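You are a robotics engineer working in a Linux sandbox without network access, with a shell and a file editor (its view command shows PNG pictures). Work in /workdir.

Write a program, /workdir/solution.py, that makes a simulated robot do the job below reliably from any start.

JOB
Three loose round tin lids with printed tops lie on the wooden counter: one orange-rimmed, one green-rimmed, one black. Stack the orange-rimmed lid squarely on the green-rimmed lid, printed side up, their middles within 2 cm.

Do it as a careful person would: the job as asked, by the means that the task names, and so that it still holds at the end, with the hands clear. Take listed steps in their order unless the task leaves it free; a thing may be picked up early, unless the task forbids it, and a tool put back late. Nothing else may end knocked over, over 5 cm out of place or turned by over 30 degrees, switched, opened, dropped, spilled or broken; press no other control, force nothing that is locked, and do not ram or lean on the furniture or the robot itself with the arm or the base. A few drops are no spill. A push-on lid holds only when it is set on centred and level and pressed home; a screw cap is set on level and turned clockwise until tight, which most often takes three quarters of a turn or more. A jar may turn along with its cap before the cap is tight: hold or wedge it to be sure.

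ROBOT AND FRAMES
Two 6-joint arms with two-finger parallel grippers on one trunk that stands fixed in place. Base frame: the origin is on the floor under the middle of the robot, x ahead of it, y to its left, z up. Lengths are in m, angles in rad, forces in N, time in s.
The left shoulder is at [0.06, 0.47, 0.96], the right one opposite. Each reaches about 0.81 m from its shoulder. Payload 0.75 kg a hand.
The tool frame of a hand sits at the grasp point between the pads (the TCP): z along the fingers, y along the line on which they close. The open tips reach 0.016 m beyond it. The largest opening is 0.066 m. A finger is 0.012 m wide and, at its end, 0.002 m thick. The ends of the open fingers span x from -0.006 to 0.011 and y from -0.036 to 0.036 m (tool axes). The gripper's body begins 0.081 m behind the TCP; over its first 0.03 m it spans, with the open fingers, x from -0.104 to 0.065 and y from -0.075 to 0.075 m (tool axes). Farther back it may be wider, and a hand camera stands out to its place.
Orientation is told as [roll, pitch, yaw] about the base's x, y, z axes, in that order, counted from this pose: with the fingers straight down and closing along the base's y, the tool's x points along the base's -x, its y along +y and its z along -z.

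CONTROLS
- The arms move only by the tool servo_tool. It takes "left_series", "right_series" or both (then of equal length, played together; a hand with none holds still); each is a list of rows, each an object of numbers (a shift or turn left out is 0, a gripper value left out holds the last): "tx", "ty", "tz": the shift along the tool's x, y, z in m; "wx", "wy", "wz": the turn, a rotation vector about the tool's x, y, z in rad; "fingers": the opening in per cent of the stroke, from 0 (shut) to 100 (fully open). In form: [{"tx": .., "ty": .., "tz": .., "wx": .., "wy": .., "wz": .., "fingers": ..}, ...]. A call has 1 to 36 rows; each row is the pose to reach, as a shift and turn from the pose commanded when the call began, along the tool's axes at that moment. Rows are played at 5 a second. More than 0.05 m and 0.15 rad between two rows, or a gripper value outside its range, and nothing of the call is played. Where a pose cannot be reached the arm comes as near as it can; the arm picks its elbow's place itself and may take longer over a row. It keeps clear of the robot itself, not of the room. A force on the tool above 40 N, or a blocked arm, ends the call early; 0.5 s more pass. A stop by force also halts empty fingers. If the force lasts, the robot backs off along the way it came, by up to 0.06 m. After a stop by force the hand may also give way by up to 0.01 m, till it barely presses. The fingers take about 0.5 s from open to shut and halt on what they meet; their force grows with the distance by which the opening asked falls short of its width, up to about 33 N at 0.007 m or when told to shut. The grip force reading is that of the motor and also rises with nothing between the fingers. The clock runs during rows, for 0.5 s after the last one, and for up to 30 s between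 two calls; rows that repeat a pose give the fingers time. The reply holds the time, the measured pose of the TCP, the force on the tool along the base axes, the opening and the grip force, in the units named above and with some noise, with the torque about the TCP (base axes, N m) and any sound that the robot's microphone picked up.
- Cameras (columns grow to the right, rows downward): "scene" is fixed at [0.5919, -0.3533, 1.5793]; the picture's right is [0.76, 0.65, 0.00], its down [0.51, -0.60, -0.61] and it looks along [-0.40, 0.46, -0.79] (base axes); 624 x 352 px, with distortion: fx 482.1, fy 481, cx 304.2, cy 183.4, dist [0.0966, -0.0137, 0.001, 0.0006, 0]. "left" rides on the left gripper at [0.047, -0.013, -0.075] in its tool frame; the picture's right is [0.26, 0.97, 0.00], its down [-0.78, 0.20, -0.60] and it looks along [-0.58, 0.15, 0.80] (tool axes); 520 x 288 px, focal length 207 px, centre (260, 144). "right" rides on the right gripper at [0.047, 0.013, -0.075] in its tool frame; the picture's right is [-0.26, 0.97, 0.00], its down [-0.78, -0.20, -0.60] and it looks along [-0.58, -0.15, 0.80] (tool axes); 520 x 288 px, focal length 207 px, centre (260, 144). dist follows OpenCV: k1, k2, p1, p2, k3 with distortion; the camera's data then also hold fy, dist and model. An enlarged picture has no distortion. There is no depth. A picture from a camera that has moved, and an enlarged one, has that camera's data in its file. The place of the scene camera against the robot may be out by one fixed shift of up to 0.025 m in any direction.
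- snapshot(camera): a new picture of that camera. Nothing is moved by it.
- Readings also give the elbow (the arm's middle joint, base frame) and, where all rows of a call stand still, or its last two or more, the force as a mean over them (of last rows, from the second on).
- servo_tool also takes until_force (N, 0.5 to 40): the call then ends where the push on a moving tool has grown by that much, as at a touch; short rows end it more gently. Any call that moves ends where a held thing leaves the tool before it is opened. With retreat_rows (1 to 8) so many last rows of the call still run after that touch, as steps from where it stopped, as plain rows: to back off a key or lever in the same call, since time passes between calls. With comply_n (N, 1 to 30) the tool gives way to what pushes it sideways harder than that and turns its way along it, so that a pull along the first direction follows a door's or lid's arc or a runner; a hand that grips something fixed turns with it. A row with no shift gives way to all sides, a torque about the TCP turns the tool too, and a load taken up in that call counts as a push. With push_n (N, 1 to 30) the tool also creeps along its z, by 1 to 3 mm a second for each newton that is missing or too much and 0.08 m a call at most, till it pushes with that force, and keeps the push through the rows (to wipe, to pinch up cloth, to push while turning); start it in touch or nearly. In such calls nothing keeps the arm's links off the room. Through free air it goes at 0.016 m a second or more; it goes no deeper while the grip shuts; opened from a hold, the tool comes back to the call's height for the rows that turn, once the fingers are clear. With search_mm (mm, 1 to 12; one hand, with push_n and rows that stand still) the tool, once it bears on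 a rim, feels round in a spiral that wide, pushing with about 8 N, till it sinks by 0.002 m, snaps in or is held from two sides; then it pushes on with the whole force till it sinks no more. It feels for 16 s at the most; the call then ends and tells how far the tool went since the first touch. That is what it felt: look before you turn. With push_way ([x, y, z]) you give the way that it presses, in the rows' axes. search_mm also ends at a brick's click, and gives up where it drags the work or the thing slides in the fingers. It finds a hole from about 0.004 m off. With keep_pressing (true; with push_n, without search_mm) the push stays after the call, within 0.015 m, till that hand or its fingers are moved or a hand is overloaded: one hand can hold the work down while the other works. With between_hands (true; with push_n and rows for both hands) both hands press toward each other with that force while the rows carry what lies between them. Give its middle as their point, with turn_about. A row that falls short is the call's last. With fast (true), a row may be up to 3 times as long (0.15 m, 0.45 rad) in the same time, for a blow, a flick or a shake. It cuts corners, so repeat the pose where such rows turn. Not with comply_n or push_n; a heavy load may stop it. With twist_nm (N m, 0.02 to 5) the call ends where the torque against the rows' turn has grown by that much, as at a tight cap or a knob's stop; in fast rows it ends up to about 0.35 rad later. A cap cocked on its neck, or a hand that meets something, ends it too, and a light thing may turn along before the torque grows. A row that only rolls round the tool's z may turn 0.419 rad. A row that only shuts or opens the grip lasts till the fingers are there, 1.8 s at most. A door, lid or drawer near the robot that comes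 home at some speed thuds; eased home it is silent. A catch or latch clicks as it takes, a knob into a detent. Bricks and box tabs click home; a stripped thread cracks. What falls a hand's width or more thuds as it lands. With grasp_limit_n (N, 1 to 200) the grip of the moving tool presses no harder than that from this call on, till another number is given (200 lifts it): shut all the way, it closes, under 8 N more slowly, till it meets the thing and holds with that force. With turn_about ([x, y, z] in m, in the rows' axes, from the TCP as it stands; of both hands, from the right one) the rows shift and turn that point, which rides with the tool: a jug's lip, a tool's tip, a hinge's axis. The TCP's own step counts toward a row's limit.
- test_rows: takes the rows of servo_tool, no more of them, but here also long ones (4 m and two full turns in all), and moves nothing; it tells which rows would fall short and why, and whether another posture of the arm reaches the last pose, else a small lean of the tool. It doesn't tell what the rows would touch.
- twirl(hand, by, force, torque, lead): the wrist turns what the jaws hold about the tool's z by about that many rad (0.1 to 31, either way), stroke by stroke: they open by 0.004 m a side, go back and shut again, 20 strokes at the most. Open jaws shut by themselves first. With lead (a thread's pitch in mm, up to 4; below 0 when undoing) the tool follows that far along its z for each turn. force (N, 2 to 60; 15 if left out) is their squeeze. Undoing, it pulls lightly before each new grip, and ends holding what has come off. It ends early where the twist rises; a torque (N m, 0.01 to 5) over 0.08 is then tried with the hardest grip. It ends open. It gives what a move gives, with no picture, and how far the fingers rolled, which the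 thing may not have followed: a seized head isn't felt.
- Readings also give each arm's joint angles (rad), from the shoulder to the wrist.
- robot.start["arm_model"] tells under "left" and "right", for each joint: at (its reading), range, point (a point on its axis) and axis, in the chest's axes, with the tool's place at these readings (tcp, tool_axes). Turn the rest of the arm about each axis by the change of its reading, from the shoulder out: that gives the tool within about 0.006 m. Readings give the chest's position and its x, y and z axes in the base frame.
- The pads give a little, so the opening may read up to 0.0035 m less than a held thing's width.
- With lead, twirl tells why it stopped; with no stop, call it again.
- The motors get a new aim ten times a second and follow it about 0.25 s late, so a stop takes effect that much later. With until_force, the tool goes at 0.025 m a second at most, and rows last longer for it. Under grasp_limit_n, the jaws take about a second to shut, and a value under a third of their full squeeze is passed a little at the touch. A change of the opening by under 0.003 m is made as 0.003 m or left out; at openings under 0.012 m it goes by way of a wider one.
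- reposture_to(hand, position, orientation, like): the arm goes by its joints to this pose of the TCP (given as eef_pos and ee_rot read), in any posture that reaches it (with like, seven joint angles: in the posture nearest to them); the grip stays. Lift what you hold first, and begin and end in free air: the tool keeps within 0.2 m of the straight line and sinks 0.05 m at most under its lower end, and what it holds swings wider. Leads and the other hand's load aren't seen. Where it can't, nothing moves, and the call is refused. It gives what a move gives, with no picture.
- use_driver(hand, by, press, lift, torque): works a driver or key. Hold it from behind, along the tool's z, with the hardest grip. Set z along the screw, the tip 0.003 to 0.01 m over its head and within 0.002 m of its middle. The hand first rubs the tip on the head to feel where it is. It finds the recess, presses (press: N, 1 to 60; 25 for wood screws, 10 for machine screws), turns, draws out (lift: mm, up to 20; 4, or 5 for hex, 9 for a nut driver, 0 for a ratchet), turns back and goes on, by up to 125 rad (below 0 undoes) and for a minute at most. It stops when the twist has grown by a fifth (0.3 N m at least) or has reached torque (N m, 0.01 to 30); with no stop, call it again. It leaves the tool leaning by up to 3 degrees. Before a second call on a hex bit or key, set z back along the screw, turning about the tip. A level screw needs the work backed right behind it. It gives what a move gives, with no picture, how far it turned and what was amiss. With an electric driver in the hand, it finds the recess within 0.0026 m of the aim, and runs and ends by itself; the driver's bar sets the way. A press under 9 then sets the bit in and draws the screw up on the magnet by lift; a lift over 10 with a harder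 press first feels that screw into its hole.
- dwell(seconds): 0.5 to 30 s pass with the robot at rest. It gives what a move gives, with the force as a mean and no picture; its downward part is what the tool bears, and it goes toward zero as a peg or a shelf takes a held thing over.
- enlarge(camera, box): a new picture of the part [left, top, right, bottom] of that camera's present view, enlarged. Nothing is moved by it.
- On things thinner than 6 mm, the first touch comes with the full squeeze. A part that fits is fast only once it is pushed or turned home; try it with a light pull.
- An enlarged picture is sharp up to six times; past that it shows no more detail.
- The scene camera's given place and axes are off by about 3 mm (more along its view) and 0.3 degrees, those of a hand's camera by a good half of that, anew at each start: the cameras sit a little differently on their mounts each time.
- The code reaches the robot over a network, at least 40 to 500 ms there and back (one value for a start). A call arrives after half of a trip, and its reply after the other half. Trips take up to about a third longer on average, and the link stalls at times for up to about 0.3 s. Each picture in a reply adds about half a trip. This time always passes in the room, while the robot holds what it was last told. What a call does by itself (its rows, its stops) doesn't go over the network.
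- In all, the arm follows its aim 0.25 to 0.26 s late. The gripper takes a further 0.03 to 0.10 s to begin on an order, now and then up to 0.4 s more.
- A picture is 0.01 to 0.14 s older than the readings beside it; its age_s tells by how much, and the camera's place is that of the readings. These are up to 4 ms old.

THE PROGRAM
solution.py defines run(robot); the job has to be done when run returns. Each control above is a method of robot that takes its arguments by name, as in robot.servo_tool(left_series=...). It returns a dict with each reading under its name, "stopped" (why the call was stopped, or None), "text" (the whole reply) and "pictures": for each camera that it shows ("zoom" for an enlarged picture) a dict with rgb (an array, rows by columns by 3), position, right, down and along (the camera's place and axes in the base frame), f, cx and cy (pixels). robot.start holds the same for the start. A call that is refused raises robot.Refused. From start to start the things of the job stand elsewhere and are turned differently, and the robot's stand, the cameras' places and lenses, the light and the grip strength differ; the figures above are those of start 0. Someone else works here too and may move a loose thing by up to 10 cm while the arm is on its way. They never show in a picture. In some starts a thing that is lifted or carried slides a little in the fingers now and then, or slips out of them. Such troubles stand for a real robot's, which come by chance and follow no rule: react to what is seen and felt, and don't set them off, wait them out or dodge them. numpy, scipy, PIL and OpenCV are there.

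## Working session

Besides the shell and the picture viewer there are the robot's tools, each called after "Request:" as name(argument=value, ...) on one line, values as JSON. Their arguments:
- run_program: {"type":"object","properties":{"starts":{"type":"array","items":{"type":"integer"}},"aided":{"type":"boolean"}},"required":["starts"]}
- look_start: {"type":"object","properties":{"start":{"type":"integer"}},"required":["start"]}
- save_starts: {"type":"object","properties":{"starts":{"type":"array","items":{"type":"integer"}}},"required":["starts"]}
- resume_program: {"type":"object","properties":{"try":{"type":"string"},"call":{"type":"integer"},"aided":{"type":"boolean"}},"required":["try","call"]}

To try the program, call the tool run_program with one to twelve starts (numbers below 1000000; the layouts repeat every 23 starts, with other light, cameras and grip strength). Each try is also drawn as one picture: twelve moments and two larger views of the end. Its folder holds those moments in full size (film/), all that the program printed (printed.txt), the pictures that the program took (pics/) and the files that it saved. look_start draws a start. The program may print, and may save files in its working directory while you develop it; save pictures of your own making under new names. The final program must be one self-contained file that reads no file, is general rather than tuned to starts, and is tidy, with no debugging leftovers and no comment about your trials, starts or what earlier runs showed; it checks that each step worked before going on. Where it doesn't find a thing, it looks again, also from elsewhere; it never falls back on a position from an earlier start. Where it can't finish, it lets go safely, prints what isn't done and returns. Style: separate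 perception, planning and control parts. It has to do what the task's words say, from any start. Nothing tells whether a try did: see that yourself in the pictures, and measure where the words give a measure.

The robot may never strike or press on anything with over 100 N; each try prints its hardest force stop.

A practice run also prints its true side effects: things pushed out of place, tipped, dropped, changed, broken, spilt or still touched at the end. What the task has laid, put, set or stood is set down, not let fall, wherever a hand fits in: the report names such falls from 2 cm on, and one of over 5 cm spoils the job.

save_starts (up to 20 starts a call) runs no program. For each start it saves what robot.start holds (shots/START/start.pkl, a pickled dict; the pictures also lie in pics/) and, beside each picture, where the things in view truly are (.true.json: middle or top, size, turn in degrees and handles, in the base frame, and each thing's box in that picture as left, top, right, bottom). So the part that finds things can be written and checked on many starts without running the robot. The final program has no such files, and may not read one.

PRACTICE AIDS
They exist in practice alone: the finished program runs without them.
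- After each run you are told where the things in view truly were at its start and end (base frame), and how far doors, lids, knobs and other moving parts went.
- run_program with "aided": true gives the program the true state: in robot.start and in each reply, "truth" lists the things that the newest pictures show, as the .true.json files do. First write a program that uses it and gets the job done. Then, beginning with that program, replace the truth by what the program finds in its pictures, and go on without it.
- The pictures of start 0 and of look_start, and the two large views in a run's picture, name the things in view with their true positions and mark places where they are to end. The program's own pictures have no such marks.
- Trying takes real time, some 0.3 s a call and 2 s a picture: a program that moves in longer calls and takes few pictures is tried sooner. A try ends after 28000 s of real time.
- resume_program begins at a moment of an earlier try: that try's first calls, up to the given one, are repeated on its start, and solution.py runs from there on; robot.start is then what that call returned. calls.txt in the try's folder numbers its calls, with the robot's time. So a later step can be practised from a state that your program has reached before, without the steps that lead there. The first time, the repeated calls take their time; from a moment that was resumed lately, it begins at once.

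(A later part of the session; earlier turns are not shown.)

```bash
cd /workdir && ls runs | tail -20 && grep -hE "=== RESULT|SETUP|STOPPED" runs/010_*/trace.txt | tr -s ' ' | cut -c1-330
```

```text
008_start100
008_start101
008_start102
008_start103
008_start104
008_start105
008_start106
008_start107
008_start108
008_start109
008_start110
008_start111
009_start112
009_start113
009_start114
009_start115
010_start112
010_start116
010_start120
010_start121
=== RESULT half d 0.037 from [ 22. -29. 6.] tilt 11 to [0. 2. 9.] green moved [0. 0.] | ['Done: the orange lid lies squarely']
 setupSTOPPED stopped in row 10 (right hand): the held thing left the tool; the commanded pose is now the measured one
SETUP FAILED drop the right arm was stopped (stopped in row 10 (right hand): the held thing left the tool; the commanded pose is now the measured one)
=== RESULT move_g stale [449.3 -54.6 908.9] now [479.2 19.8 910. ] from [ 76. -36. 0.] tilt 0 to [0. 0. 9.] green moved [0. 0.] | ['the green lid is no longer where i', 'Done: the orange lid lies squarely']
=== RESULT off d 0.025 from [-19. -15. 7.] tilt 14 to [ 1. -1. 9.] green moved [1. 1.] | ['Done: the orange lid lies squarely']
=== RESULT far from [91. 25. 0.] tilt 0 to [-1. 1. 9.] green moved [0. 0.] | ['Done: the orange lid lies squarely']
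=== RESULT move_o stale [537.9 -31.8 908.1] now [511.1 -43.7 909.5] from [ 30. -68. 0.] tilt 0 to [0. 1. 9.] green moved [0. 0.] | ['Done: the orange lid lies squarely']
=== RESULT near d 0.062 from [ 25. -58. 0.] tilt 0 to [-1. 1. 9.] green moved [0. 1.] | ['Done: the orange lid lies squarely']
=== RESULT blind from [ 9. -89. 0.] tilt 0 to [-1. 1. 9.] green moved [0. 0.] | ['Done: the orange lid lies squarely']
=== RESULT half d 0.041 from [ 2. -40. 6.] tilt 11 to [0. 1. 9.] green moved [0. 0.] | ['Done: the orange lid lies squarely']
=== RESULT drop share 0.19 from [ 10. -91. 0.] tilt 0 to [0. 0. 9.] green moved [0. 1.] | ['the orange lid is not in the finge', 'Done: the orange lid lies squarely']
=== RESULT move_g stale [452.6 -47. 906.5] now [474.1 -87.8 906.4] from [58. 97. 0.] tilt 0 to [ 0. -1. 9.] green moved [1. 0.] | ['Done: the orange lid lies squarely']
=== RESULT off d 0.021 from [ 9. -22. 7.] tilt 14 to [0. 0. 9.] green moved [-1. 0.] | ['Done: the orange lid lies squarely']
=== RESULT far from [ 70. 146. 0.] tilt 0 to [1. 1. 9.] green moved [1. 0.] | ['Done: the orange lid lies squarely']
=== RESULT move_o stale [519.7 22.9 909.1] now [488.4 3.8 906.7] from [13. 92. 0.] tilt 0 to [0. 0. 9.] green moved [0. 0.] | ['Done: the orange lid lies squarely']
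=== RESULT near d 0.063 from [-35. 58. 0.] tilt 0 to [1. 3. 9.] green moved [ 0. -1.] | ['Done: the orange lid lies squarely']
=== RESULT blind from [-31. 108. 0.] tilt 0 to [0. 0. 9.] green moved [0. 0.] | ['Done: the orange lid lies squarely']
=== RESULT half d 0.034 from [ 5. -36. 6.] tilt 12 to [ 1. -1. 9.] green moved [-1. -1.] | ['Done: the orange lid lies squarely']
=== RESULT drop share 0.11 from [80. 61. 0.] tilt 0 to [-1. -1. 9.] green moved [1. 0.] | ['the orange lid is not in the finge', 'Done: the orange lid lies squarely']
=== RESULT move_g stale [455.9 -59.4 907.5] now [459.9 -28.7 909. ] from [78. -4. 0.] tilt 0 to [ 2. -1. 9.] green moved [0. 0.] | ['Done: the orange lid lies squarely']
=== RESULT off d 0.021 from [21. 0. 7.] tilt 15 to [ 0. -2. 9.] green moved [-1. 0.] | ['the fingers did not get beside the', 'Done: the orange lid lies squarely']
 setupSTOPPED stopped in row 15 (right hand): the held thing left the tool; the commanded pose is now the measured one
SETUP FAILED far the right arm was stopped (stopped in row 15 (right hand): the held thing left the tool; the commanded pose is now the measured one)
=== RESULT move_o stale [542. 66. 907.9] now [614.7 16.1 907.3] from [159. 46. 0.] tilt 0 to [3. 2. 9.] green moved [0. 0.] | ['the orange lid is not seen where i', 'the fingers did not get beside the', 'Done: the orange lid lies squarely']
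=== RESULT near d 0.063 from [64. 15. 0.] tilt 0 to [ 0. -2. 9.] green moved [0. 0.] | ['Done: the orange lid lies squarely']
=== RESULT blind from [78. 48. 0.] tilt 0 to [1. 0. 9.] green moved [0. 0.] | ['Done: the orange lid lies squarely']
=== RESULT half d 0.038 from [28. 26. 6.] tilt 11 to [0. 0. 9.] green moved [0. 0.] | ['Done: the orange lid lies squarely']
=== RESULT drop share 0.01 from [ 25. -92. 0.] tilt 0 to [0. 0. 9.] green moved [0. 0.] | ['the orange lid is not in the finge', 'Done: the orange lid lies squarely']
=== RESULT move_g stale [500. -24.1 906.4] now [564.4 34.8 907.4] from [ 27. -97. 0.] tilt 0 to [0. 1. 9.] green moved [0. 0.] | ['Done: the orange lid lies squarely']
 setupSTOPPED stopped in row 4 (left hand): the held thing left the tool; the commanded pose is now the measured one
SETUP FAILED off the left arm was stopped (stopped in row 4 (left hand): the held thing left the tool; the commanded pose is now the measured one)
=== RESULT far from [ 30. -56. 0.] tilt 0 to [-1. -1. 9.] green moved [0. 0.] | ['the orange lid is not seen where i', 'Done: the orange lid lies squarely']
=== RESULT move_o stale [551.9 -57.8 909.1] now [495.5 -19.1 907.9] from [-66. -60. 0.] tilt 0 to [1. 1. 9.] green moved [0. 0.] | ['the orange lid is not seen where i', 'Done: the orange lid lies squarely']
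=== RESULT near d 0.067 from [-64. -17. 0.] tilt 0 to [ 0. -1. 9.] green moved [0. 0.] | ['Done: the orange lid lies squarely']
=== RESULT blind from [-54. -98. 0.] tilt 0 to [1. 0. 9.] green moved [0. 0.] | ['Done: the orange lid lies squarely']
```

```bash
cd /workdir && sed -n 1,420p dev/main.py
```

```text
"""Stack the orange-rimmed tin lid on the green-rimmed one.

The scene camera finds the lids roughly. From there on the hand's own camera guides the hand: it
measures each lid against the fingertips, and the hand's true tilt against the level lids.
Lengths are in m, angles in rad.
"""
from contextlib import suppress
from dataclasses import dataclass, field, replace

import cv2
import numpy as np
from scipy.ndimage import gaussian_filter1d, map_coordinates
from scipy.spatial.transform import Rotation

# ----------------------------------------------------------------------------------------------
# Geometry
# ----------------------------------------------------------------------------------------------

UP = np.array([0.0, 0.0, 1.0])
FINGERS_DOWN = np.diag([-1.0, 1.0, -1.0])
ANGLES = np.linspace(0, 2 * np.pi, 96, endpoint=False)
CIRCLE = np.column_stack([np.cos(ANGLES), np.sin(ANGLES), np.zeros_like(ANGLES)])

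LID_RADIUS = 0.0295
LID_HEIGHT = 0.009
LID_CHAMFER = 0.001
PRINT_RADIUS = 0.0251

FULL_OPENING = 0.066
# Outline of a fingertip as the hand camera sees it (tool axes, y counted from the pad's face).
FINGER_OUTLINE = np.array([[0.0120, 0.0132, -0.004], [0.0092, 0.0, 0.016],
                           [-0.0010, 0.0, 0.016], [-0.0081, 0.0018, -0.004]])
# Midway between those corners of the two fingertips that are lowest when the hand leans outward.
TIP = FINGER_OUTLINE[1]


def unit(vectors):
    return vectors / np.maximum(np.linalg.norm(vectors, axis=-1, keepdims=True), 1e-12)


def turn(rotvec):
    return Rotation.from_rotvec(rotvec).as_matrix()


def rotvec_of(matrix):
    return Rotation.from_matrix(matrix).as_rotvec()


def angle_between(a, b):
    return np.arctan2(np.linalg.norm(np.cross(a, b)), a @ b)


def swing(a, b):
    """The least rotation that takes direction a to direction b."""
    return turn(unit(np.cross(a, b)) * angle_between(a, b))


def level_direction(heading):
    return np.array([np.cos(heading), np.sin(heading), 0.0])


@dataclass
class Pose:
    position: np.ndarray
    rotation: np.ndarray

    def __matmul__(self, other):
        return Pose(self.place(other.position), self.rotation @ other.rotation)

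    def inverse(self):
        return Pose(-self.rotation.T @ self.position, self.rotation.T)

    def place(self, points):
        return self.position + points @ self.rotation.T

    def shifted(self, shift):
        return Pose(self.position + shift, self.rotation)


@dataclass
class Lid:
    top: np.ndarray         # middle of the printed face
    normal: np.ndarray      # out of the printed face
    support: float = 0.0    # share of its visible contours that the picture confirms

    @property
    def bottom(self):
        return self.top - LID_HEIGHT * self.normal

    @property
    def is_flat(self):
        """A lid that leans on another is tilted by more."""
        return angle_between(self.normal, UP) < np.radians(6)

    @property
    def pose(self):
        return Pose(self.top, swing(UP, self.normal))

    def carried_by(self, pose):
        return replace(self, top=pose.place(self.top), normal=pose.rotation @ self.normal)

    def hull(self, margin=0.0):
        rim = CIRCLE * (LID_RADIUS + margin)
        return self.pose.place(np.vstack([rim + margin * UP, rim - (LID_HEIGHT + margin) * UP]))


def finger_outline(sign, opening):
    return (FINGER_OUTLINE + [0.0, opening / 2, 0.0]) * [1, sign, 1]


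# ----------------------------------------------------------------------------------------------
# Perception
# ----------------------------------------------------------------------------------------------

# Channel and sign of the outward step at the edge of the print, and at the lid's outline.
EDGES = {"orange": (("hue", -1), ("hue", 1)), "green": (("green", 1), ("hue", -1))}
# How far from the model's contours edges are sought, round by round.
ROUGH_REACHES, FINE_REACHES = (0.010, 0.007, 0.005, 0.004, 0.003), (0.002, 0.002, 0.001, 0.001, 0.0005)
MAP_CELL = 0.002
LEAST_SUPPORT = {"orange": 0.52, "green": 0.65}     # gloss hides more of the orange lid's contours
WORK_SPACE = np.array([[0.1, -0.8, 0.76], [0.95, 0.8, 1.06]])
NEIGHBOURHOOD = np.array([[-0.25, -0.25, -0.03], [0.25, 0.25, 0.03]])


@dataclass
class Lens:
    pose: Pose              # columns of its rotation: right, down, along
    focal: np.ndarray
    middle: np.ndarray
    size: np.ndarray
    distortion: np.ndarray

    @classmethod
    def of(cls, picture):
        u, _, vt = np.linalg.svd(np.column_stack([picture[k] for k in ("right", "down", "along")]))
        return cls(Pose(np.array(picture["position"], float), u @ vt),
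                   np.array([picture["f"], picture.get("fy", picture["f"])]),
                   np.array([picture["cx"], picture["cy"]]) - 0.5,
                   np.array(picture["rgb"].shape[1::-1]),
                   np.array(picture.get("dist", np.zeros(5))))

    @property
    def eye(self):
        return self.pose.position

    def project(self, points):
        local = (points - self.eye) @ self.pose.rotation
        flat = np.clip(local[..., :2] / np.maximum(local[..., 2:], 1e-3), -50, 50)
        if self.distortion.any():
            k1, k2, p1, p2, k3 = self.distortion
            x, y = np.moveaxis(np.clip(flat, -1.5, 1.5), -1, 0)
            r2 = x * x + y * y
            gain = 1 + r2 * (k1 + r2 * (k2 + r2 * k3))
            flat = np.stack([x * gain + 2 * p1 * x * y + p2 * (r2 + 2 * x * x),
                             y * gain + 2 * p2 * x * y + p1 * (r2 + 2 * y * y)], -1)
        return flat * self.focal + self.middle

    def shows(self, point):
        return bool((np.abs(self.project(point) / self.size - 0.5) < 0.55).all())

    def pixels_per_metre(self, point):
        return self.focal[0] / max((point - self.eye) @ self.pose.rotation[:, 2], 0.03)

    def box_around(self, points):
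        """A box of the picture's shape that holds the points, as far as the picture does."""
        pixels = np.clip(self.project(points), 0, self.size)
        low, high = pixels.min(0), pixels.max(0)
        half = self.size / 2 * np.clip(((high - low) / self.size).max(), 1 / 6, 0.9)
        centre = np.clip((low + high) / 2, half, self.size - half)
        return [int(round(value)) for value in np.r_[centre - half, centre + half]]


class View:
    """A picture, its lens, and the part of it that no known thing hides."""

    def __init__(self, lens, rgb):
        self.lens = lens
        self.smooth = cv2.GaussianBlur(np.asarray(rgb, np.float32), (0, 0), 0.6)
        red, green, blue = cv2.split(np.log(self.smooth + 8.0))
        self.channels = {"hue": green - red, "yellow": green - blue, "green": 2 * green - red - blue}
        self.free = np.ones(red.shape, np.uint8)

    def hide(self, points):
        hull = cv2.convexHull(self.lens.project(points).round().astype(np.int32))
        cv2.fillConvexPoly(self.free, hull, 0)

    def sees(self, pixels):
        return map_coordinates(self.free, [pixels[..., 1], pixels[..., 0]], order=0) > 0

    def sample(self, image, pixels):
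        return map_coordinates(image, [pixels[..., 1], pixels[..., 0]], order=1, mode="nearest")

    def contour(self, points, tangents):
        """Pixels of a contour in space, and the picture's normals to it."""
        pixels = self.lens.project(points)
        along = unit(self.lens.project(points + 1e-4 * tangents) - pixels)
        return pixels, np.column_stack([-along[:, 1], along[:, 0]])

    def find_edges(self, image, pixels, normals, reach):
        """Place and steepness of the best rise of the image along each normal."""
        steps = np.arange(-reach - 1.5, reach + 1.51, 0.5)
        profiles = self.sample(image, pixels[:, None] + steps[:, None] * normals[:, None])
        slope = 2 * gaussian_filter1d(profiles, 1.2, axis=1, order=1, mode="nearest")
        inner = slope[:, 1:-1]
        peaks = (inner >= slope[:, :-2]) & (inner > slope[:, 2:])
        merit = np.where(peaks, inner * np.exp(-0.5 * (steps[1:-1] / reach) ** 2), 0)
        best = merit.argmax(1) + 1
        a, b, c = (slope[np.arange(len(pixels)), best + k] for k in (-1, 0, 1))
        offset = steps[best] + 0.25 * np.clip((a - c) / np.minimum(a - 2 * b + c, -1e-9), -1, 1)
        return pixels + offset[:, None] * normals, np.where(merit.max(1) > 0, b, 0)


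def robust_fit(misses, x, usable, reach, prior):
    """Gauss-Newton steps that shrink misses(x) (pixels) and prior @ x, discounting outliers."""
    for _ in range(4):
        miss = misses(x)
        jacobian = np.column_stack([misses(x + step) - miss for step in 1e-5 * np.eye(len(x))]) / 1e-5
        weight = usable / np.sqrt(1 + (4 * miss / reach) ** 2) / (0.75 * reach)
        x = x - np.linalg.lstsq(np.vstack([jacobian * weight[:, None], prior]),
                                np.r_[miss * weight, prior @ x], rcond=None)[0]
    return x


def lid_contours(eye):
    """The edge of the print and the outline seen from eye, all in the lid's own axes."""
    section = np.array([[LID_RADIUS - LID_CHAMFER, 0], [LID_RADIUS, -LID_CHAMFER],
                        [LID_RADIUS, -LID_HEIGHT]])
    across_view = np.column_stack([np.full(len(CIRCLE), eye[2]), LID_RADIUS - CIRCLE @ eye])
    radius, level = section[(across_view @ section.T).argmax(1)].T
    return np.vstack([CIRCLE * PRINT_RADIUS, CIRCLE * radius[:, None] + np.outer(level, UP)])


def fit_lid(view, colour, guess, tilt_sd, height_sd, reaches):
    """Fit the lid's model to the edges near the guess; None if too little of it shows."""
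    lens, start = view.lens, guess.pose
    tangents = np.tile(np.cross(UP, CIRCLE), (2, 1))
    halves = np.split(np.arange(len(tangents)), 2)
    prior = np.diag([0, 0, 1 / height_sd, 1 / tilt_sd, 1 / tilt_sd])

    def pose_of(x):
        return start @ Pose(x[:3], turn([x[3], x[4], 0]))

    def misses(x):
        return ((lens.project(pose_of(x).place(model)) - found) * normals).sum(1)

    x = np.zeros(5)
    for metres in reaches:
        pose = pose_of(x)
        scale = lens.pixels_per_metre(pose.position)
        reach = max(2.0, metres * scale)
        model = lid_contours(pose.inverse().place(lens.eye))
        pixels, normals = view.contour(pose.place(model), tangents @ pose.rotation.T)
        found, steepness = pixels.copy(), np.zeros(len(model))
        for half, (channel, sign) in zip(halves, EDGES[colour]):
            found[half], steepness[half] = view.find_edges(
                sign * view.channels[channel], pixels[half], normals[half], reach)
        visible = view.sees(pixels + 2 * normals) & view.sees(pixels - 2 * normals)
        usable = visible & (steepness > 0.008) & view.sees(found)
        if usable.sum() < 16:
            return None
        x = robust_fit(misses, x, usable, reach, prior)
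        if np.abs(x[3:]).max() > 1.0 or np.linalg.norm(x[:3]) > 0.1:
            return None
    if colour == "orange":      # its foot hardly stands out from its own shadow on the wood
        visible &= model[:, 2] > -LID_HEIGHT / 2
    confirmed = visible & usable & (np.abs(misses(x)) < max(0.8, 0.0004 * scale))
    pose = pose_of(x)
    return Lid(pose.position, pose.rotation[:, 2], confirmed.sum() / max(visible.sum(), 28))


def has_rim_colour(view, colour, lid):
    ring = CIRCLE * (PRINT_RADIUS + LID_RADIUS - LID_CHAMFER) / 2
    facing = CIRCLE @ lid.pose.inverse().place(view.lens.eye) > LID_RADIUS
    wall = CIRCLE[facing] * LID_RADIUS - LID_HEIGHT / 2 * UP
    pixels = view.lens.project(lid.pose.place(np.vstack([ring, wall])))
    pixels = pixels[view.sees(pixels)]
    if len(pixels) < 8:
        return False
    hue, yellow = (view.sample(view.channels[name], pixels) for name in ("hue", "yellow"))
    if colour == "orange":      # gloss may wash out much of a rim, and reflections may tint it
        return np.percentile(hue, 25) < -0.15 and np.percentile(yellow, 80) > 0.8
    return np.percentile(hue, 80) > -0.1 and np.median(yellow) > 0.0


def level_grid(middle, half):
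    xs, ys = (np.arange(-extent, extent, MAP_CELL) for extent in half * np.ones(2))
    return middle + np.stack([*np.meshgrid(xs, ys, indexing="ij"), np.zeros((len(xs), len(ys)))], -1)


def grids_through(space, eye):
    """Level grids through a box of space, spaced so that a lid's size in the picture changes evenly."""
    low, high = space
    farthest, nearest = np.maximum(eye[2] - space[:, 2], 0.05)
    depths = np.geomspace(farthest, nearest, 2 + int(np.log(farthest / nearest) / 0.07))
    return [level_grid(np.r_[(low + high)[:2] / 2, eye[2] - depth], (high - low)[:2] / 2) for depth in depths]


def ring_response(view, colour, grid):
    """How much each place of a level grid looks like the middle of that lid's top."""
    away = unit(grid[..., :2] - view.lens.eye[:2])
    scale = view.lens.focal[0] / np.linalg.norm(grid.mean((0, 1)) - view.lens.eye)

    def edge_field(edge, drop):
        channel, sign = edge
        pixels = view.lens.project(grid - drop * UP).astype(np.float32)
        smooth = cv2.GaussianBlur(view.channels[channel], (0, 0), max(0.3, 0.4 * MAP_CELL * scale))
        flat = cv2.remap(smooth, pixels, None, cv2.INTER_LINEAR, borderMode=cv2.BORDER_REPLICATE)
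        seen = cv2.remap(view.free, pixels, None, cv2.INTER_NEAREST)
        slope = np.stack(np.gradient(flat), -1) * seen[..., None]
        return sign * slope / (np.linalg.norm(slope, axis=-1, keepdims=True) + 0.03)

    def votes(field, radius):
        span = np.arange(-18, 19) * MAP_CELL
        offsets = np.stack(np.meshgrid(span, span, indexing="ij"), -1)
        band = np.exp(-0.5 * ((np.linalg.norm(offsets, axis=-1) - radius) / (0.6 * MAP_CELL)) ** 2)
        kernel = unit(offsets) * (band / band.sum())[..., None]
        return sum(cv2.filter2D(field[..., k].astype(np.float32), -1, kernel[..., k],
                                borderType=cv2.BORDER_CONSTANT) for k in (0, 1))

    print_edge, outline_edge = EDGES[colour]
    far, near = edge_field(outline_edge, 0.0), edge_field(outline_edge, LID_HEIGHT)
    outline = far * ((far * away).sum(-1) > 0)[..., None] + near * ((near * away).sum(-1) < 0)[..., None]
    return votes(outline, LID_RADIUS) + votes(edge_field(print_edge, 0.0), PRINT_RADIUS)


def lid_candidates(view, colour, grids, count=3):
    """The likeliest places of a level lid, best first, one for each line of sight."""
    eye, peaks = view.lens.eye, []
    for grid in grids:
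        response = ring_response(view, colour, grid)
        crest = (response == cv2.dilate(response, np.ones((11, 11)))) & (response > 0.15)
        peaks += zip(response[crest], grid[crest])
    chosen = []
    for _, top in sorted(peaks, key=lambda peak: -peak[0]):
        sight = unit(top - eye)
        if all(np.linalg.norm(np.cross(lid.top - eye, sight)) > LID_RADIUS / 2 for lid in chosen):
            chosen.append(Lid(top, UP))
        if len(chosen) == count:
            break
    return chosen


def measure_lid(view, colour, guess, tilt_sd, height_sd):
    """The lid at or within a few centimetres of the guess, or None."""
    def seeds():
        yield guess
        sight = guess.top - view.lens.eye
        shares = np.linspace(-1, 1, 7) * min(0.12, 3 * height_sd / abs(sight[2]))
        for lid in lid_candidates(view, colour, [level_grid(guess.top + s * sight, 0.07) for s in shares]):
            yield replace(lid, normal=guess.normal)

    def fits():
        for seed in seeds():
            rough = fit_lid(view, colour, seed, tilt_sd, height_sd, ROUGH_REACHES + FINE_REACHES)
            if rough:
                yield rough
                # A strong edge next to a faint one may have drawn the model askew.
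                yield fit_lid(view, colour, replace(rough, normal=seed.normal), tilt_sd, height_sd, FINE_REACHES)

    best, to_beat = None, LEAST_SUPPORT[colour]
    for lid in fits():
        if lid and lid.support > to_beat and has_rim_colour(view, colour, lid):
            best, to_beat = lid, lid.support
        if to_beat > 0.85:
            break
    return best


def fit_mount_shift(view, tool):
    """How far the hand camera sits from its given place (tool axes), told by the open fingertips."""
    shares = np.linspace(0.25, 0.75, 10)[:, None]
    points, tangents = [], []
    for sign in (1, -1):
        corners = finger_outline(sign, FULL_OPENING)
        for a, b in zip(corners, corners[1:]):
            points.append(a + shares * (b - a))
            tangents.append(np.tile(sign * unit(b - a), (len(shares), 1)))
    points, tangents = np.vstack(points), np.vstack(tangents) @ tool.rotation.T

    def misses(shift):
        return ((view.lens.project(tool.place(points - shift)) - found) * normals).sum(1)

    shift = np.zeros(3)
    for reach in (10, 6, 3, 2):
        pixels, normals = view.contour(tool.place(points - shift), tangents)
        found, steepness = view.find_edges(view.smooth[..., 1], pixels, normals, reach)
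        shift = robust_fit(misses, shift, steepness > 3, reach, np.eye(3) / 0.005)
    confirmed = (steepness > 3) & (np.abs(misses(shift)) < 0.6)
    return shift if confirmed.mean() > 0.6 else None


def clutter_around(view, lid):
    """Points of the counter around a lid where the picture shows something else than wood."""
    points = level_grid(lid.bottom, 0.07)[::2, ::2].reshape(-1, 3)
    view.hide(lid.hull(0.002))
    pixels = view.lens.project(points)
    seen = view.sees(pixels)
    if not seen.any():
        return points[seen]
    hue, yellow = (view.sample(view.channels[name], pixels[seen]) for name in ("hue", "yellow"))
    return points[seen][(hue > np.median(hue) + 0.12) | (yellow < 0.4 * np.median(yellow))]


class Camera:
    """Takes pictures and finds lids in them."""

    def __init__(self, robot, name):
        self.robot, self.name = robot, name
        self.given = Lens.of(robot.start["pictures"][name])
        self.levelled = True

    def lens(self):
        return self.given

    def view_of(self, picture):
        return View(Lens.of(picture), picture["rgb"])

    def whole(self):
        return self.view_of(self.robot.snapshot(camera=self.name)["pictures"][self.name])
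```

```bash
cd /workdir && sed -n 420,900p dev/main.py; cat dev/tail.py; cat dev/sum.sh
```

```text
    def close_up(self, lids, margin=0.012):
        box = self.lens().box_around(np.vstack([lid.hull(margin) for lid in lids]))
        return self.view_of(self.robot.enlarge(camera=self.name, box=box)["pictures"]["zoom"])

    def search(self, colour, near=None, behind=None):
        """Look for a lid where it was last seen, then all around; behind is a lid that may hide it."""
        def masked(view):
            if behind:
                view.hide(behind.hull(0.0005))
            return view

        def guesses():
            if near and self.lens().shows(near.top):
                yield near
            grids = grids_through(near.top + NEIGHBOURHOOD if near else WORK_SPACE, self.lens().eye)
            yield from lid_candidates(masked(self.whole()), colour, grids)

        for guess in guesses():
            view = masked(self.close_up([guess], margin=0.02))
            lid = measure_lid(view, colour, guess, self.tilt_sd(colour), height_sd=0.02)
            if lid and angle_between(lid.normal, UP) < 0.5:
                return lid
        return None

    def tilt_sd(self, colour):
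        """How far off level a lid may look. The orange one may be leaning on another."""
        return 0.1 if colour == "orange" or not self.levelled else 0.02


class HandCamera(Camera):
    """The camera of one hand. It gives places in that arm's readings, set level by the lids."""

    def __init__(self, robot, arm):
        super().__init__(robot, arm.side)
        self.arm = arm
        self.mount = arm.reading.inverse() @ self.given.pose
        self.calibrated = self.levelled = False

    def lens(self):
        return replace(self.given, pose=self.arm.tool @ self.mount)

    def view_of(self, picture):
        view = View(replace(Lens.of(picture), pose=self.lens().pose), picture["rgb"])
        for sign in (1, -1):
            back, near, far, inner = finger_outline(sign, self.arm.opening - 0.002)
            finger = np.array([near + 3.5 * (back - near), near, far, far + 3.5 * (inner - far)])
            view.hide(self.arm.tool.place(np.vstack([finger + [0.001, 0, 0.001], finger - [0.001, 0, 0]])))
        return view

    def calibrate(self):
        if not self.calibrated:
            shift = fit_mount_shift(self.whole(), self.arm.tool)
            if shift is not None:
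                self.mount, self.calibrated = self.mount.shifted(shift), True

    def search(self, colour, near=None, behind=None):
        lid = super().search(colour, near, behind)
        if not lid or behind:
            return lid
        if self.levelled:
            return self.level_by(lid)
        self.levelled = True
        return self.align(lid, UP if not near or near.is_flat else near.normal)

    def level_by(self, lid):
        return self.align(lid, UP) if lid.is_flat and lid.support > 0.7 else lid

    def align(self, lid, normal):
        """Correct the hand's tilt by a lid whose true normal is known; gives the lid as it then appears."""
        before = self.arm.tool
        self.arm.tilt_error = self.arm.reading.rotation.T @ swing(lid.normal, normal) @ before.rotation
        return lid.carried_by(self.arm.tool @ before.inverse())

    def forget_level(self):
        self.levelled, self.arm.tilt_error = False, np.eye(3)


# ----------------------------------------------------------------------------------------------
# Planning
# ----------------------------------------------------------------------------------------------

TIP_HEIGHT = 0.002      # of the fingertips over the lid's underside
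TIP_SETBACK = 0.003     # of the fingertips short of the lid's middle
CARRY_GAP = 0.022       # between the carried lid and the top of a lying one
LOOK_STANDOFF = (0.08, 0.10)
LEANS = np.radians(np.arange(30, 52, 3))
SWIVELS = np.radians(np.arange(-60, 61, 15))
MAX_STRETCH = 0.99
WELL_CENTRED = 0.010
CHANGE_OF_ARMS = 0.15   # its cost, as that of so much more lean


class Chain:
    """Kinematics of one arm."""

    def __init__(self, start, side):
        model = start["arm_model"][side]
        chest = Pose(np.array(start["chest position"]), np.array(start["chest axes"]).T)
        moving = [k for k, (low, high) in enumerate(model["range"]) if high > low]
        self.points = chest.place(np.array(model["point"])[moving])
        self.axes = unit(np.array(model["axis"])[moving] @ chest.rotation.T)
        self.tool = chest @ Pose(np.array(model["tcp"]), turn(rotvec_of(np.array(model["tool_axes"]).T)))
        self.shoulder, elbow, _, wrist = self.points[1:5]
        self.length = np.linalg.norm(elbow - self.shoulder) + np.linalg.norm(wrist - elbow)
        self.wrist = self.tool.inverse().place(wrist)

    def forward(self, joints):
        """The tool's pose and Jacobian; joint angles are counted from the model's."""
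        moved, points, axes = Pose(np.zeros(3), np.eye(3)), [], []
        for point, axis, angle in zip(self.points, self.axes, joints):
            points.append(moved.place(point))
            axes.append(moved.rotation @ axis)
            rotation = turn(axis * angle)
            moved = moved @ Pose(point - rotation @ point, rotation)
        tool = moved @ self.tool
        return tool, np.vstack([np.cross(axes, tool.position - points).T, np.transpose(axes)])

    def solve(self, goal, joints):
        for _ in range(40):
            tool, jacobian = self.forward(joints)
            miss = np.r_[goal.position - tool.position, rotvec_of(goal.rotation @ tool.rotation.T)]
            if np.abs(miss).max() < 1e-5:
                break
            joints = joints + np.linalg.solve(jacobian.T @ jacobian + 1e-3 * np.eye(6), jacobian.T @ miss)
        return joints

    def stretch(self, pose):
        """The share of the arm's full length that a pose takes."""
        return np.linalg.norm(pose.place(self.wrist) - self.shoulder) / self.length

    def heading_to(self, point):
        return np.arctan2(point[1] - self.shoulder[1], point[0] - self.shoulder[0])


@dataclass
class Grip:
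    """How a hand takes a lid: it leans outward along the heading, with a finger at either side."""
    heading: float
    lean: float

    def rotation(self, normal=UP):
        leaning = Rotation.from_euler("yz", [-self.lean, self.heading]).as_matrix()
        return swing(UP, normal) @ leaning @ FINGERS_DOWN

    def axes(self, lid):
        """Columns: ahead, to the left and up, in the lid's plane."""
        return lid.pose.rotation @ turn(self.heading * UP)

    def pose(self, lid, standoff=(0.0, 0.0)):
        """The tool's pose at the lid, or so far back from it and over it."""
        back, up = standoff
        tip = lid.bottom + self.axes(lid) @ [-TIP_SETBACK - back, 0.0, TIP_HEIGHT + up]
        rotation = self.rotation(lid.normal)
        return Pose(tip - rotation @ TIP, rotation)


def lid_on(lid, gap=0.0):
    return Lid(lid.top + (LID_HEIGHT + gap) * UP, UP)


def is_stacked(orange, green):
    offset = orange.bottom - green.top
    return np.linalg.norm(offset[:2]) < WELL_CENTRED and abs(offset[2]) < 0.7 * LID_HEIGHT and orange.is_flat


def is_between_fingers(lid):
    """Whether a lid, given in the tool's axes, lies where the fingers can hold it."""
    tip = lid.pose.inverse().place(TIP)
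    return np.linalg.norm(tip[:2]) < 0.025 and -0.025 < tip[2] < 0.002


def points_under_fingers(grip, lid, clutter):
    ahead, left, _ = ((clutter - lid.bottom) @ grip.axes(lid)).T
    return np.sum((ahead > -0.022) & (ahead < 0.012) & (np.abs(left) < 0.046))


@dataclass(order=True)
class Plan:
    overreach: float
    cost: float
    grip: Grip = field(compare=False)


def plan_grip(chain, source, target, failed_headings, clutter=np.empty((0, 3))):
    """One arm's best plan for taking the source lid and setting it on the target."""
    def rated(swivel, lean):
        grip = Grip(chain.heading_to(source.top) + swivel, lean)
        setting = Grip(chain.heading_to(target.top), lean)
        stretch = max(chain.stretch(grip.pose(source)), chain.stretch(setting.pose(lid_on(target, CARRY_GAP))))
        repeats = sum(max(1 - abs(heading - grip.heading) / 0.8, 0) for heading in failed_headings)
        cost = (lean + 0.5 * abs(swivel) + 0.3 * stretch + 8 * max(stretch - 0.955, 0)
                + 0.1 * points_under_fingers(grip, source, clutter) + 0.6 * repeats)
        return Plan(max(stretch - MAX_STRETCH, 0), cost, grip)

    return min(rated(swivel, lean) for swivel in SWIVELS for lean in LEANS)


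def setting_pose(chain, grip, held, target, gap):
    """The tool's pose that has the held lid (tool axes) over the target, as level as the arm can."""
    upright = replace(grip, heading=chain.heading_to(target.top)).rotation()
    levelling = rotvec_of(swing(upright @ held.normal, UP))
    for share in (1.0, 0.75, 0.5, 0.25, 0.0):
        rotation = turn(share * levelling) @ upright
        droop = LID_RADIUS * np.sin(angle_between(rotation @ held.normal, UP))
        pose = Pose(target.top + (gap + droop) * UP - rotation @ held.bottom, rotation)
        if chain.stretch(pose) < MAX_STRETCH + 0.005 and angle_between(rotation[:, 2], -UP) < LEANS[-1] + 0.05:
            return pose
    return None


def hover_pose(chain, lid, swivel):
    """A pose with a good view of the lid; it lies farther back where the arm is too short."""
    facing = Grip(chain.heading_to(lid.top) + swivel, LEANS[0])
    pose = facing.pose(replace(lid, normal=UP), LOOK_STANDOFF)
    shortfall = max(chain.stretch(pose) - 0.96, 0) * chain.length
    return pose.shifted(shortfall * unit(chain.shoulder - pose.place(chain.wrist)))


def lookout_poses(chain):
    """High poses from which a hand's camera sweeps the space ahead of its shoulder."""
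    inward = -np.sign(chain.shoulder[1])
    for heading in inward * np.radians([45, 15, -15]):
        position = chain.shoulder + 0.42 * level_direction(heading) + 0.16 * UP
        yield Pose(position, Grip(heading, np.radians(10)).rotation())


# ----------------------------------------------------------------------------------------------
# Control
# ----------------------------------------------------------------------------------------------

ROW_TIME = 0.2
TRAVEL_SPEED, CARRY_SPEED, FINE_SPEED = 0.12, 0.06, 0.02
GRIP_FORCE = 20
ATTEMPTS = 8
# Stations on the way to the lid: standoff (back, up), and the miss allowed there (ahead, left, up).
APPROACH = [((0.025, 0.045), (0.010, 0.010, 0.010)), ((0.011, 0.020), (0.005, 0.003, 0.005)),
            ((0.005, 0.009), (0.004, 0.0015, 0.004)), ((0.0, 0.0), (0.003, 0.003, 0.0018))]
# Stations over the green lid: the gap, the sideways miss allowed there, and the speed.
DESCENT = [(CARRY_GAP, 0.006, CARRY_SPEED), (0.008, 0.003, FINE_SPEED)]


def joint_play(reach):
    """How far each joint's aim can move back before friction lets go; the shoulder's grows with its load."""
    return np.array([0.002, 0.05 * reach, 0.008, 0.004, 0.008, 0.004])


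class Setback(Exception):
    """A step did not work out."""


class Arm:
    """Moves one arm by its readings, making up for the friction of its joints."""

    def __init__(self, robot, side):
        self.robot, self.side = robot, side
        self.chain = Chain(robot.start, side)
        self.joints = np.zeros(6)
        self.ways = np.zeros(6)
        self.tilt_error = np.eye(3)
        self._take_reply(robot.start)
        self.aim = self.reading

    @property
    def tool(self):
        return Pose(self.reading.position, self.reading.rotation @ self.tilt_error)

    def _take_reply(self, reply):
        rotation = Rotation.from_euler("xyz", reply[f"{self.side}_ee_rot"]).as_matrix() @ FINGERS_DOWN
        self.reading = Pose(np.array(reply[f"{self.side}_eef_pos"]), rotation)
        self.joints = self.chain.solve(self.reading, self.joints)
        self.opening = reply[f"{self.side}_width"]

    def _servo(self, rows, **options):
        try:
            reply = self.robot.servo_tool(**{f"{self.side}_series": rows}, **options)
        except self.robot.Refused as refusal:
            raise Setback(f"a move was refused ({refusal})") from refusal
        self._take_reply(reply)
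        if reply["stopped"]:
            self.aim, self.ways = self.reading, np.zeros(6)
            raise Setback(f"the {self.side} arm was stopped ({reply['stopped']})")

    def _play(self, pose):
        return joint_play(np.linalg.norm((pose.position - self.chain.shoulder)[:2]))

    def _glide(self, goal, speed):
        """One call toward the goal, along a straight line."""
        start = self.reading
        shift, twist = goal.position - start.position, rotvec_of(goal.rotation @ start.rotation.T)
        needed = 1.5 * max(np.linalg.norm(shift) / (speed * ROW_TIME), np.linalg.norm(twist) / 0.08, 1)
        count = min(int(np.ceil(needed)), 35)
        progress = np.linspace(0, 1, count + 1)[1:]
        joints = turning_point = self.joints
        bias = self.chain.solve(self.aim, joints) - joints - self.ways * self._play(start) / 2
        rows, origin, ways = [], self.aim.inverse(), self.ways
        for share in progress ** 2 * (3 - 2 * progress) * min(count / needed, 1):
            waypoint = Pose(start.position + share * shift, turn(share * twist) @ start.rotation)
            joints = self.chain.solve(waypoint, joints)
            going = np.abs(joints - turning_point) > 0.0012
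            ways = np.where(going, np.sign(joints - turning_point), ways)
            turning_point = np.where(going, joints, turning_point)
            aim = self.chain.forward(joints + bias + ways * self._play(waypoint) / 2)[0]
            row = origin @ aim
            values = np.r_[row.position, rotvec_of(row.rotation)].tolist()
            rows.append(dict(zip(("tx", "ty", "tz", "wx", "wy", "wz"), values)))
        self._servo(rows + rows[-1:])
        self.aim, self.ways = aim, ways

    def move(self, goal, speed, tolerance=0.005, tries=4):
        goal = Pose(goal.position, goal.rotation @ self.tilt_error.T)
        if self.chain.stretch(goal) > 1.005:
            raise Setback(f"the {self.side} arm does not reach that far")
        for _ in range(tries):
            self._glide(goal, speed)
            if np.linalg.norm(goal.position - self.reading.position) < tolerance:
                break

    def open(self):
        self._servo([{"fingers": 100}] * 3)

    def shut(self):
        self._servo([{"fingers": 0}] * 4, grasp_limit_n=GRIP_FORCE)

    def park(self):
        place = self.chain.shoulder * [1, 0.85, 1] + [0.22, 0.0, 0.18]
        self.move(Pose(place, FINGERS_DOWN), TRAVEL_SPEED, tolerance=0.03)


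class Job:
    """Looks, picks and sets down, and starts over until it sees the lids stacked."""

    def __init__(self, robot):
        self.arms = {side: Arm(robot, side) for side in ("left", "right")}
        self.cameras = {side: HandCamera(robot, arm) for side, arm in self.arms.items()}
        self.scene = Camera(robot, "scene")
        self.failed_headings = {side: [] for side in self.arms}
        self.lids = {}                      # where each lid was last seen lying, by colour
        self.lost = {"orange", "green"}
        self.side = self.grip = None        # of the working hand
        self.held = None                    # the orange lid in the tool's axes, while it is held
        self.low = False                    # whether the working hand is down among the lids

    @property
    def arm(self):
        return self.arms[self.side]

    @property
    def camera(self):
        return self.cameras[self.side]

    def run(self):
        for attempts_left in range(ATTEMPTS, -1, -1):
            try:
                self.let_go()
                if self.lost:
                    self.find_lost_lids()
                    self.choose_arm()
                self.survey()
                if is_stacked(self.lids["orange"], self.lids["green"]):
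                    print("Done: the orange lid lies squarely on the green one.")
                    return
                if attempts_left:
                    if self.choose_arm():
                        self.survey()
                    self.choose_grip()
                    self.pick_up()
                    self.set_on_green()
            except Setback as setback:
                print(f"Setback: {setback}.")
        print("Not done: the orange lid is not seen stacked squarely on the green one.")

    def note(self, *args):
        pass

    # Looking

    def look_for(self, colours, camera):
        """Search for these lids from one viewpoint; tells which of them stay unseen."""
        seen = {}
        for colour in ("orange", "green") if "green" in colours else ("orange",):
            lid = camera.search(colour, self.lids.get(colour), behind=seen.get("orange"))
            if lid:
                seen[colour] = lid
        self.lids.update(seen)
        return set(colours) - set(seen)

    def viewpoints(self):
        """Cameras to search with; the arms are moved between them."""
        yield self.scene
        for arm in self.arms.values():
            arm.park()
        yield self.scene
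        for side, arm in self.arms.items():
            for pose in lookout_poses(arm.chain):
                arm.move(pose, TRAVEL_SPEED, tolerance=0.03)
                yield self.cameras[side]
            arm.park()

    def find_lost_lids(self):
        viewpoints = self.viewpoints()
        while self.lost:
            camera = next(viewpoints, None)
            if not camera:
                raise Setback(f"found no {' and no '.join(sorted(self.lost))} lid")
            self.lost = self.look_for(self.lost, camera)

    def hover(self, colour, swivel=0.0):
        """Bring the working hand to where it has a good view of that lid, the other one out of its way."""
        lid = self.lids[colour]
        for arm in self.arms.values():
            if arm is not self.arm and np.linalg.norm(lid.top - arm.reading.position) < 0.45:
                arm.park()
        self.arm.move(hover_pose(self.arm.chain, lid, swivel), TRAVEL_SPEED, tolerance=0.015)

    def survey(self):
        """Measure both lids with the working hand's camera, from as many sides as it takes."""
        unseen = {"orange", "green"}
        for colour, swivel in (("green", 0.0), ("orange", 0.0), ("green", 0.7), ("orange", -0.7)):
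            self.hover(colour, swivel)
            self.camera.calibrate()
            unseen = self.look_for(unseen, self.camera)
            if not unseen:
                self.note("survey", self.lids["orange"].bottom - self.lids["green"].top)
                return
        self.lost = unseen
        self.camera.forget_level()
        raise Setback(f"lost sight of the {' and the '.join(sorted(unseen))} lid")

    # Choosing

    def plan(self, side, **options):
        return plan_grip(self.arms[side].chain, self.lids["orange"], self.lids["green"],
                         self.failed_headings[side], **options)

    def choose_arm(self):
        """Choose the working hand; tells whether it is another one than before."""
        plans, before = {side: self.plan(side) for side in self.arms}, self.side
        if before:
            plans[before].cost -= CHANGE_OF_ARMS
        self.side = min(plans, key=plans.get)
        return self.side != before

    def choose_grip(self):
        self.hover("orange")
        if self.look_for({"orange"}, self.camera):
            self.lost.add("orange")
            raise Setback("lost sight of the orange lid")
        plan = self.plan(self.side, clutter=clutter_around(self.camera.whole(), self.lids["orange"]))
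        if plan.overreach:
            raise Setback(f"the {self.side} arm does not reach both lids")
        self.grip = plan.grip

    # Picking up

    def pick_up(self):
        arm = self.arm
        arm.move(self.grip.pose(self.lids["orange"], LOOK_STANDOFF), TRAVEL_SPEED, tolerance=0.015)
        self.low = True
        for standoff, allowed in APPROACH:
            self.approach(standoff, np.array(allowed))
        self.held = self.lids["orange"].carried_by(arm.tool.inverse())
        arm.shut()
        self.check_width()
        rise = self.lids["green"].top[2] + CARRY_GAP - self.lids["orange"].bottom[2]
        arm.move(arm.tool.shifted(rise * UP), CARRY_SPEED)
        self.look_at_held()

    def approach(self, standoff, allowed):
        """Steer the open fingers to a station on the way to the orange lid, by sight."""
        arm, grip, lid = self.arm, self.grip, self.lids["orange"]
        goal = grip.pose(lid, standoff)
        for _ in range(5):
            arm.move(goal, CARRY_SPEED if standoff[1] > 0.03 else FINE_SPEED, tries=1)
            seen = measure_lid(self.camera.close_up([lid]), "orange", lid, tilt_sd=0.1, height_sd=0.02)
            if not seen or np.linalg.norm(seen.top - lid.top) > 0.02 + standoff[1] / 2:
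                raise Setback("the orange lid is not seen where it was")
            lid = self.lids["orange"] = self.camera.level_by(seen)
            axes = grip.axes(lid)
            miss = (grip.pose(lid, standoff).place(TIP) - arm.tool.place(TIP)) @ axes
            self.note("approach", standoff, miss)


# ---- development logging ----
import pickle as _pk
np.set_printoptions(precision=1, suppress=True, linewidth=200)
_LOG = []; _OUT = []; _J = []
def _say(*a): _OUT.append(' '.join(str(x) for x in a))
def _mm(x): return np.round(np.array(x) * 1000, 1) if isinstance(x, (np.ndarray, tuple, float)) else x
Job.note = lambda self, *a: _say('  NOTE', *[_mm(x) for x in a])
_g = Arm._glide
def _glide(self, goal, speed):
    a = self.reading.position; q0 = self.joints.copy(); l0 = self.chain.solve(self.aim, q0) - q0; w0 = self.ways.copy()
    _g(self, goal, speed)
    _J.append((self.side, q0, self.joints.copy(), self.chain.solve(goal, q0), l0, self.chain.solve(self.aim, self.joints) - self.joints, w0, self.ways.copy(), speed))
    _say('   glide', self.side[0], 'by', _mm(goal.position - a), 'miss', _mm(self.reading.position - goal.position), 'deg', np.degrees(rotvec_of(self.reading.rotation @ goal.rotation.T)), 'F', self._F)
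Arm._glide = _glide
_t = Arm._take_reply
def _take(self, r):
    _t(self, r); self._F = r[self.side + '_force']
    if r.get('stopped'): _say('STOPPED', r['stopped'])
    if getattr(self, '_w', None) is None or abs(self._w - self.opening) > 0.0007: _say('   width', self.side[0], self.opening, r[self.side + '_grip_force'], 't', r['t'])
    self._w = self.opening
Arm._take_reply = _take
_m = measure_lid
def measure_lid(view, colour, guess, *a, **k):
    r = _m(view, colour, guess, *a, **k)
    _LOG.append((view.lens.__dict__ | {'pose': view.lens.pose.__dict__}, view.smooth.astype(np.uint8), view.free.copy(), colour, guess.__dict__, a, k, r and r.__dict__))
    _say('   measure', len(_LOG) - 1, colour, r and (f'top {_mm(r.top)} d {_mm(r.top - guess.top)} tilt {np.degrees(r.normal[:2])} sup {r.support:.2f}'))
    return r
_f = fit_mount_shift
def fit_mount_shift(*a):
    r = _f(*a); _say('   mount', _mm(r)); return r
_p = plan_grip
def plan_grip(ch, s, t, f, **k):
    r = _p(ch, s, t, f, **k); _say('  PLAN', 'L' if ch.shoulder[1] > 0 else 'R', round(np.degrees(r.grip.heading - ch.heading_to(s.top))), round(np.degrees(r.grip.lean)), f'stretch {ch.stretch(r.grip.pose(s)):.3f} over {r.overreach:.3f} cost {r.cost:.2f}', 'clutter', len(k.get('clutter', []))); return r
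_v = Camera.close_up
_TRUE = [None]
def _truth(r):
    if r.get('truth'):
        now = [(t['centre'], t['yaw'], t['tilt']) for t in r['truth'] if t['name'] == 'tin lid']
        if now != _TRUE[0]: _say('   TRUE t', r.get('t'), now)
        _TRUE[0] = now
class _Spy:
    def __init__(self, robot): self._r = robot; _truth(robot.start)
    def __getattr__(self, name):
        f = getattr(self._r, name)
        if name not in ('servo_tool', 'enlarge', 'snapshot'): return f
        def g(**k):
            r = f(**k); _truth(r)
            if r.get('stopped') or 'thud' in r['text'] or 'sound' in r['text'].lower(): _say('   TEXT', repr(r['text'][:600]))
            return r
        return g
_print = print
def print(*a):
    _say('PRINT', *a); _print(*a)
_run = run
def run(robot):
    try:
        _run(_Spy(robot))
    finally:
        open('trace.txt', 'w').write('\n'.join(_OUT) + '\n')
        _pk.dump(_LOG, open('log.pkl', 'wb')); _pk.dump(_J, open('joints.pkl', 'wb'))
for r in runs/$1_*; do echo "${r#runs/} | $(grep -E 'width . 0.0[0-5]' $r/trace.txt | awk '{printf "%s ",$3}')| app $(grep -c 'NOTE approach' $r/trace.txt) set $(grep -c 'NOTE set' $r/trace.txt) none $(grep -c 'measure.*None' $r/trace.txt) minsup $(grep -o 'sup .*' $r/trace.txt | sort | head -1 | cut -c5-) mount $(grep -c 'mount None' $r/trace.txt) | $(grep 'NOTE survey' $r/trace.txt | tail -1 | cut -c15-) $(grep -E 'STOPPED|Setback' $r/trace.txt | cut -c1-90| tr '\n' ';')"; done
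```

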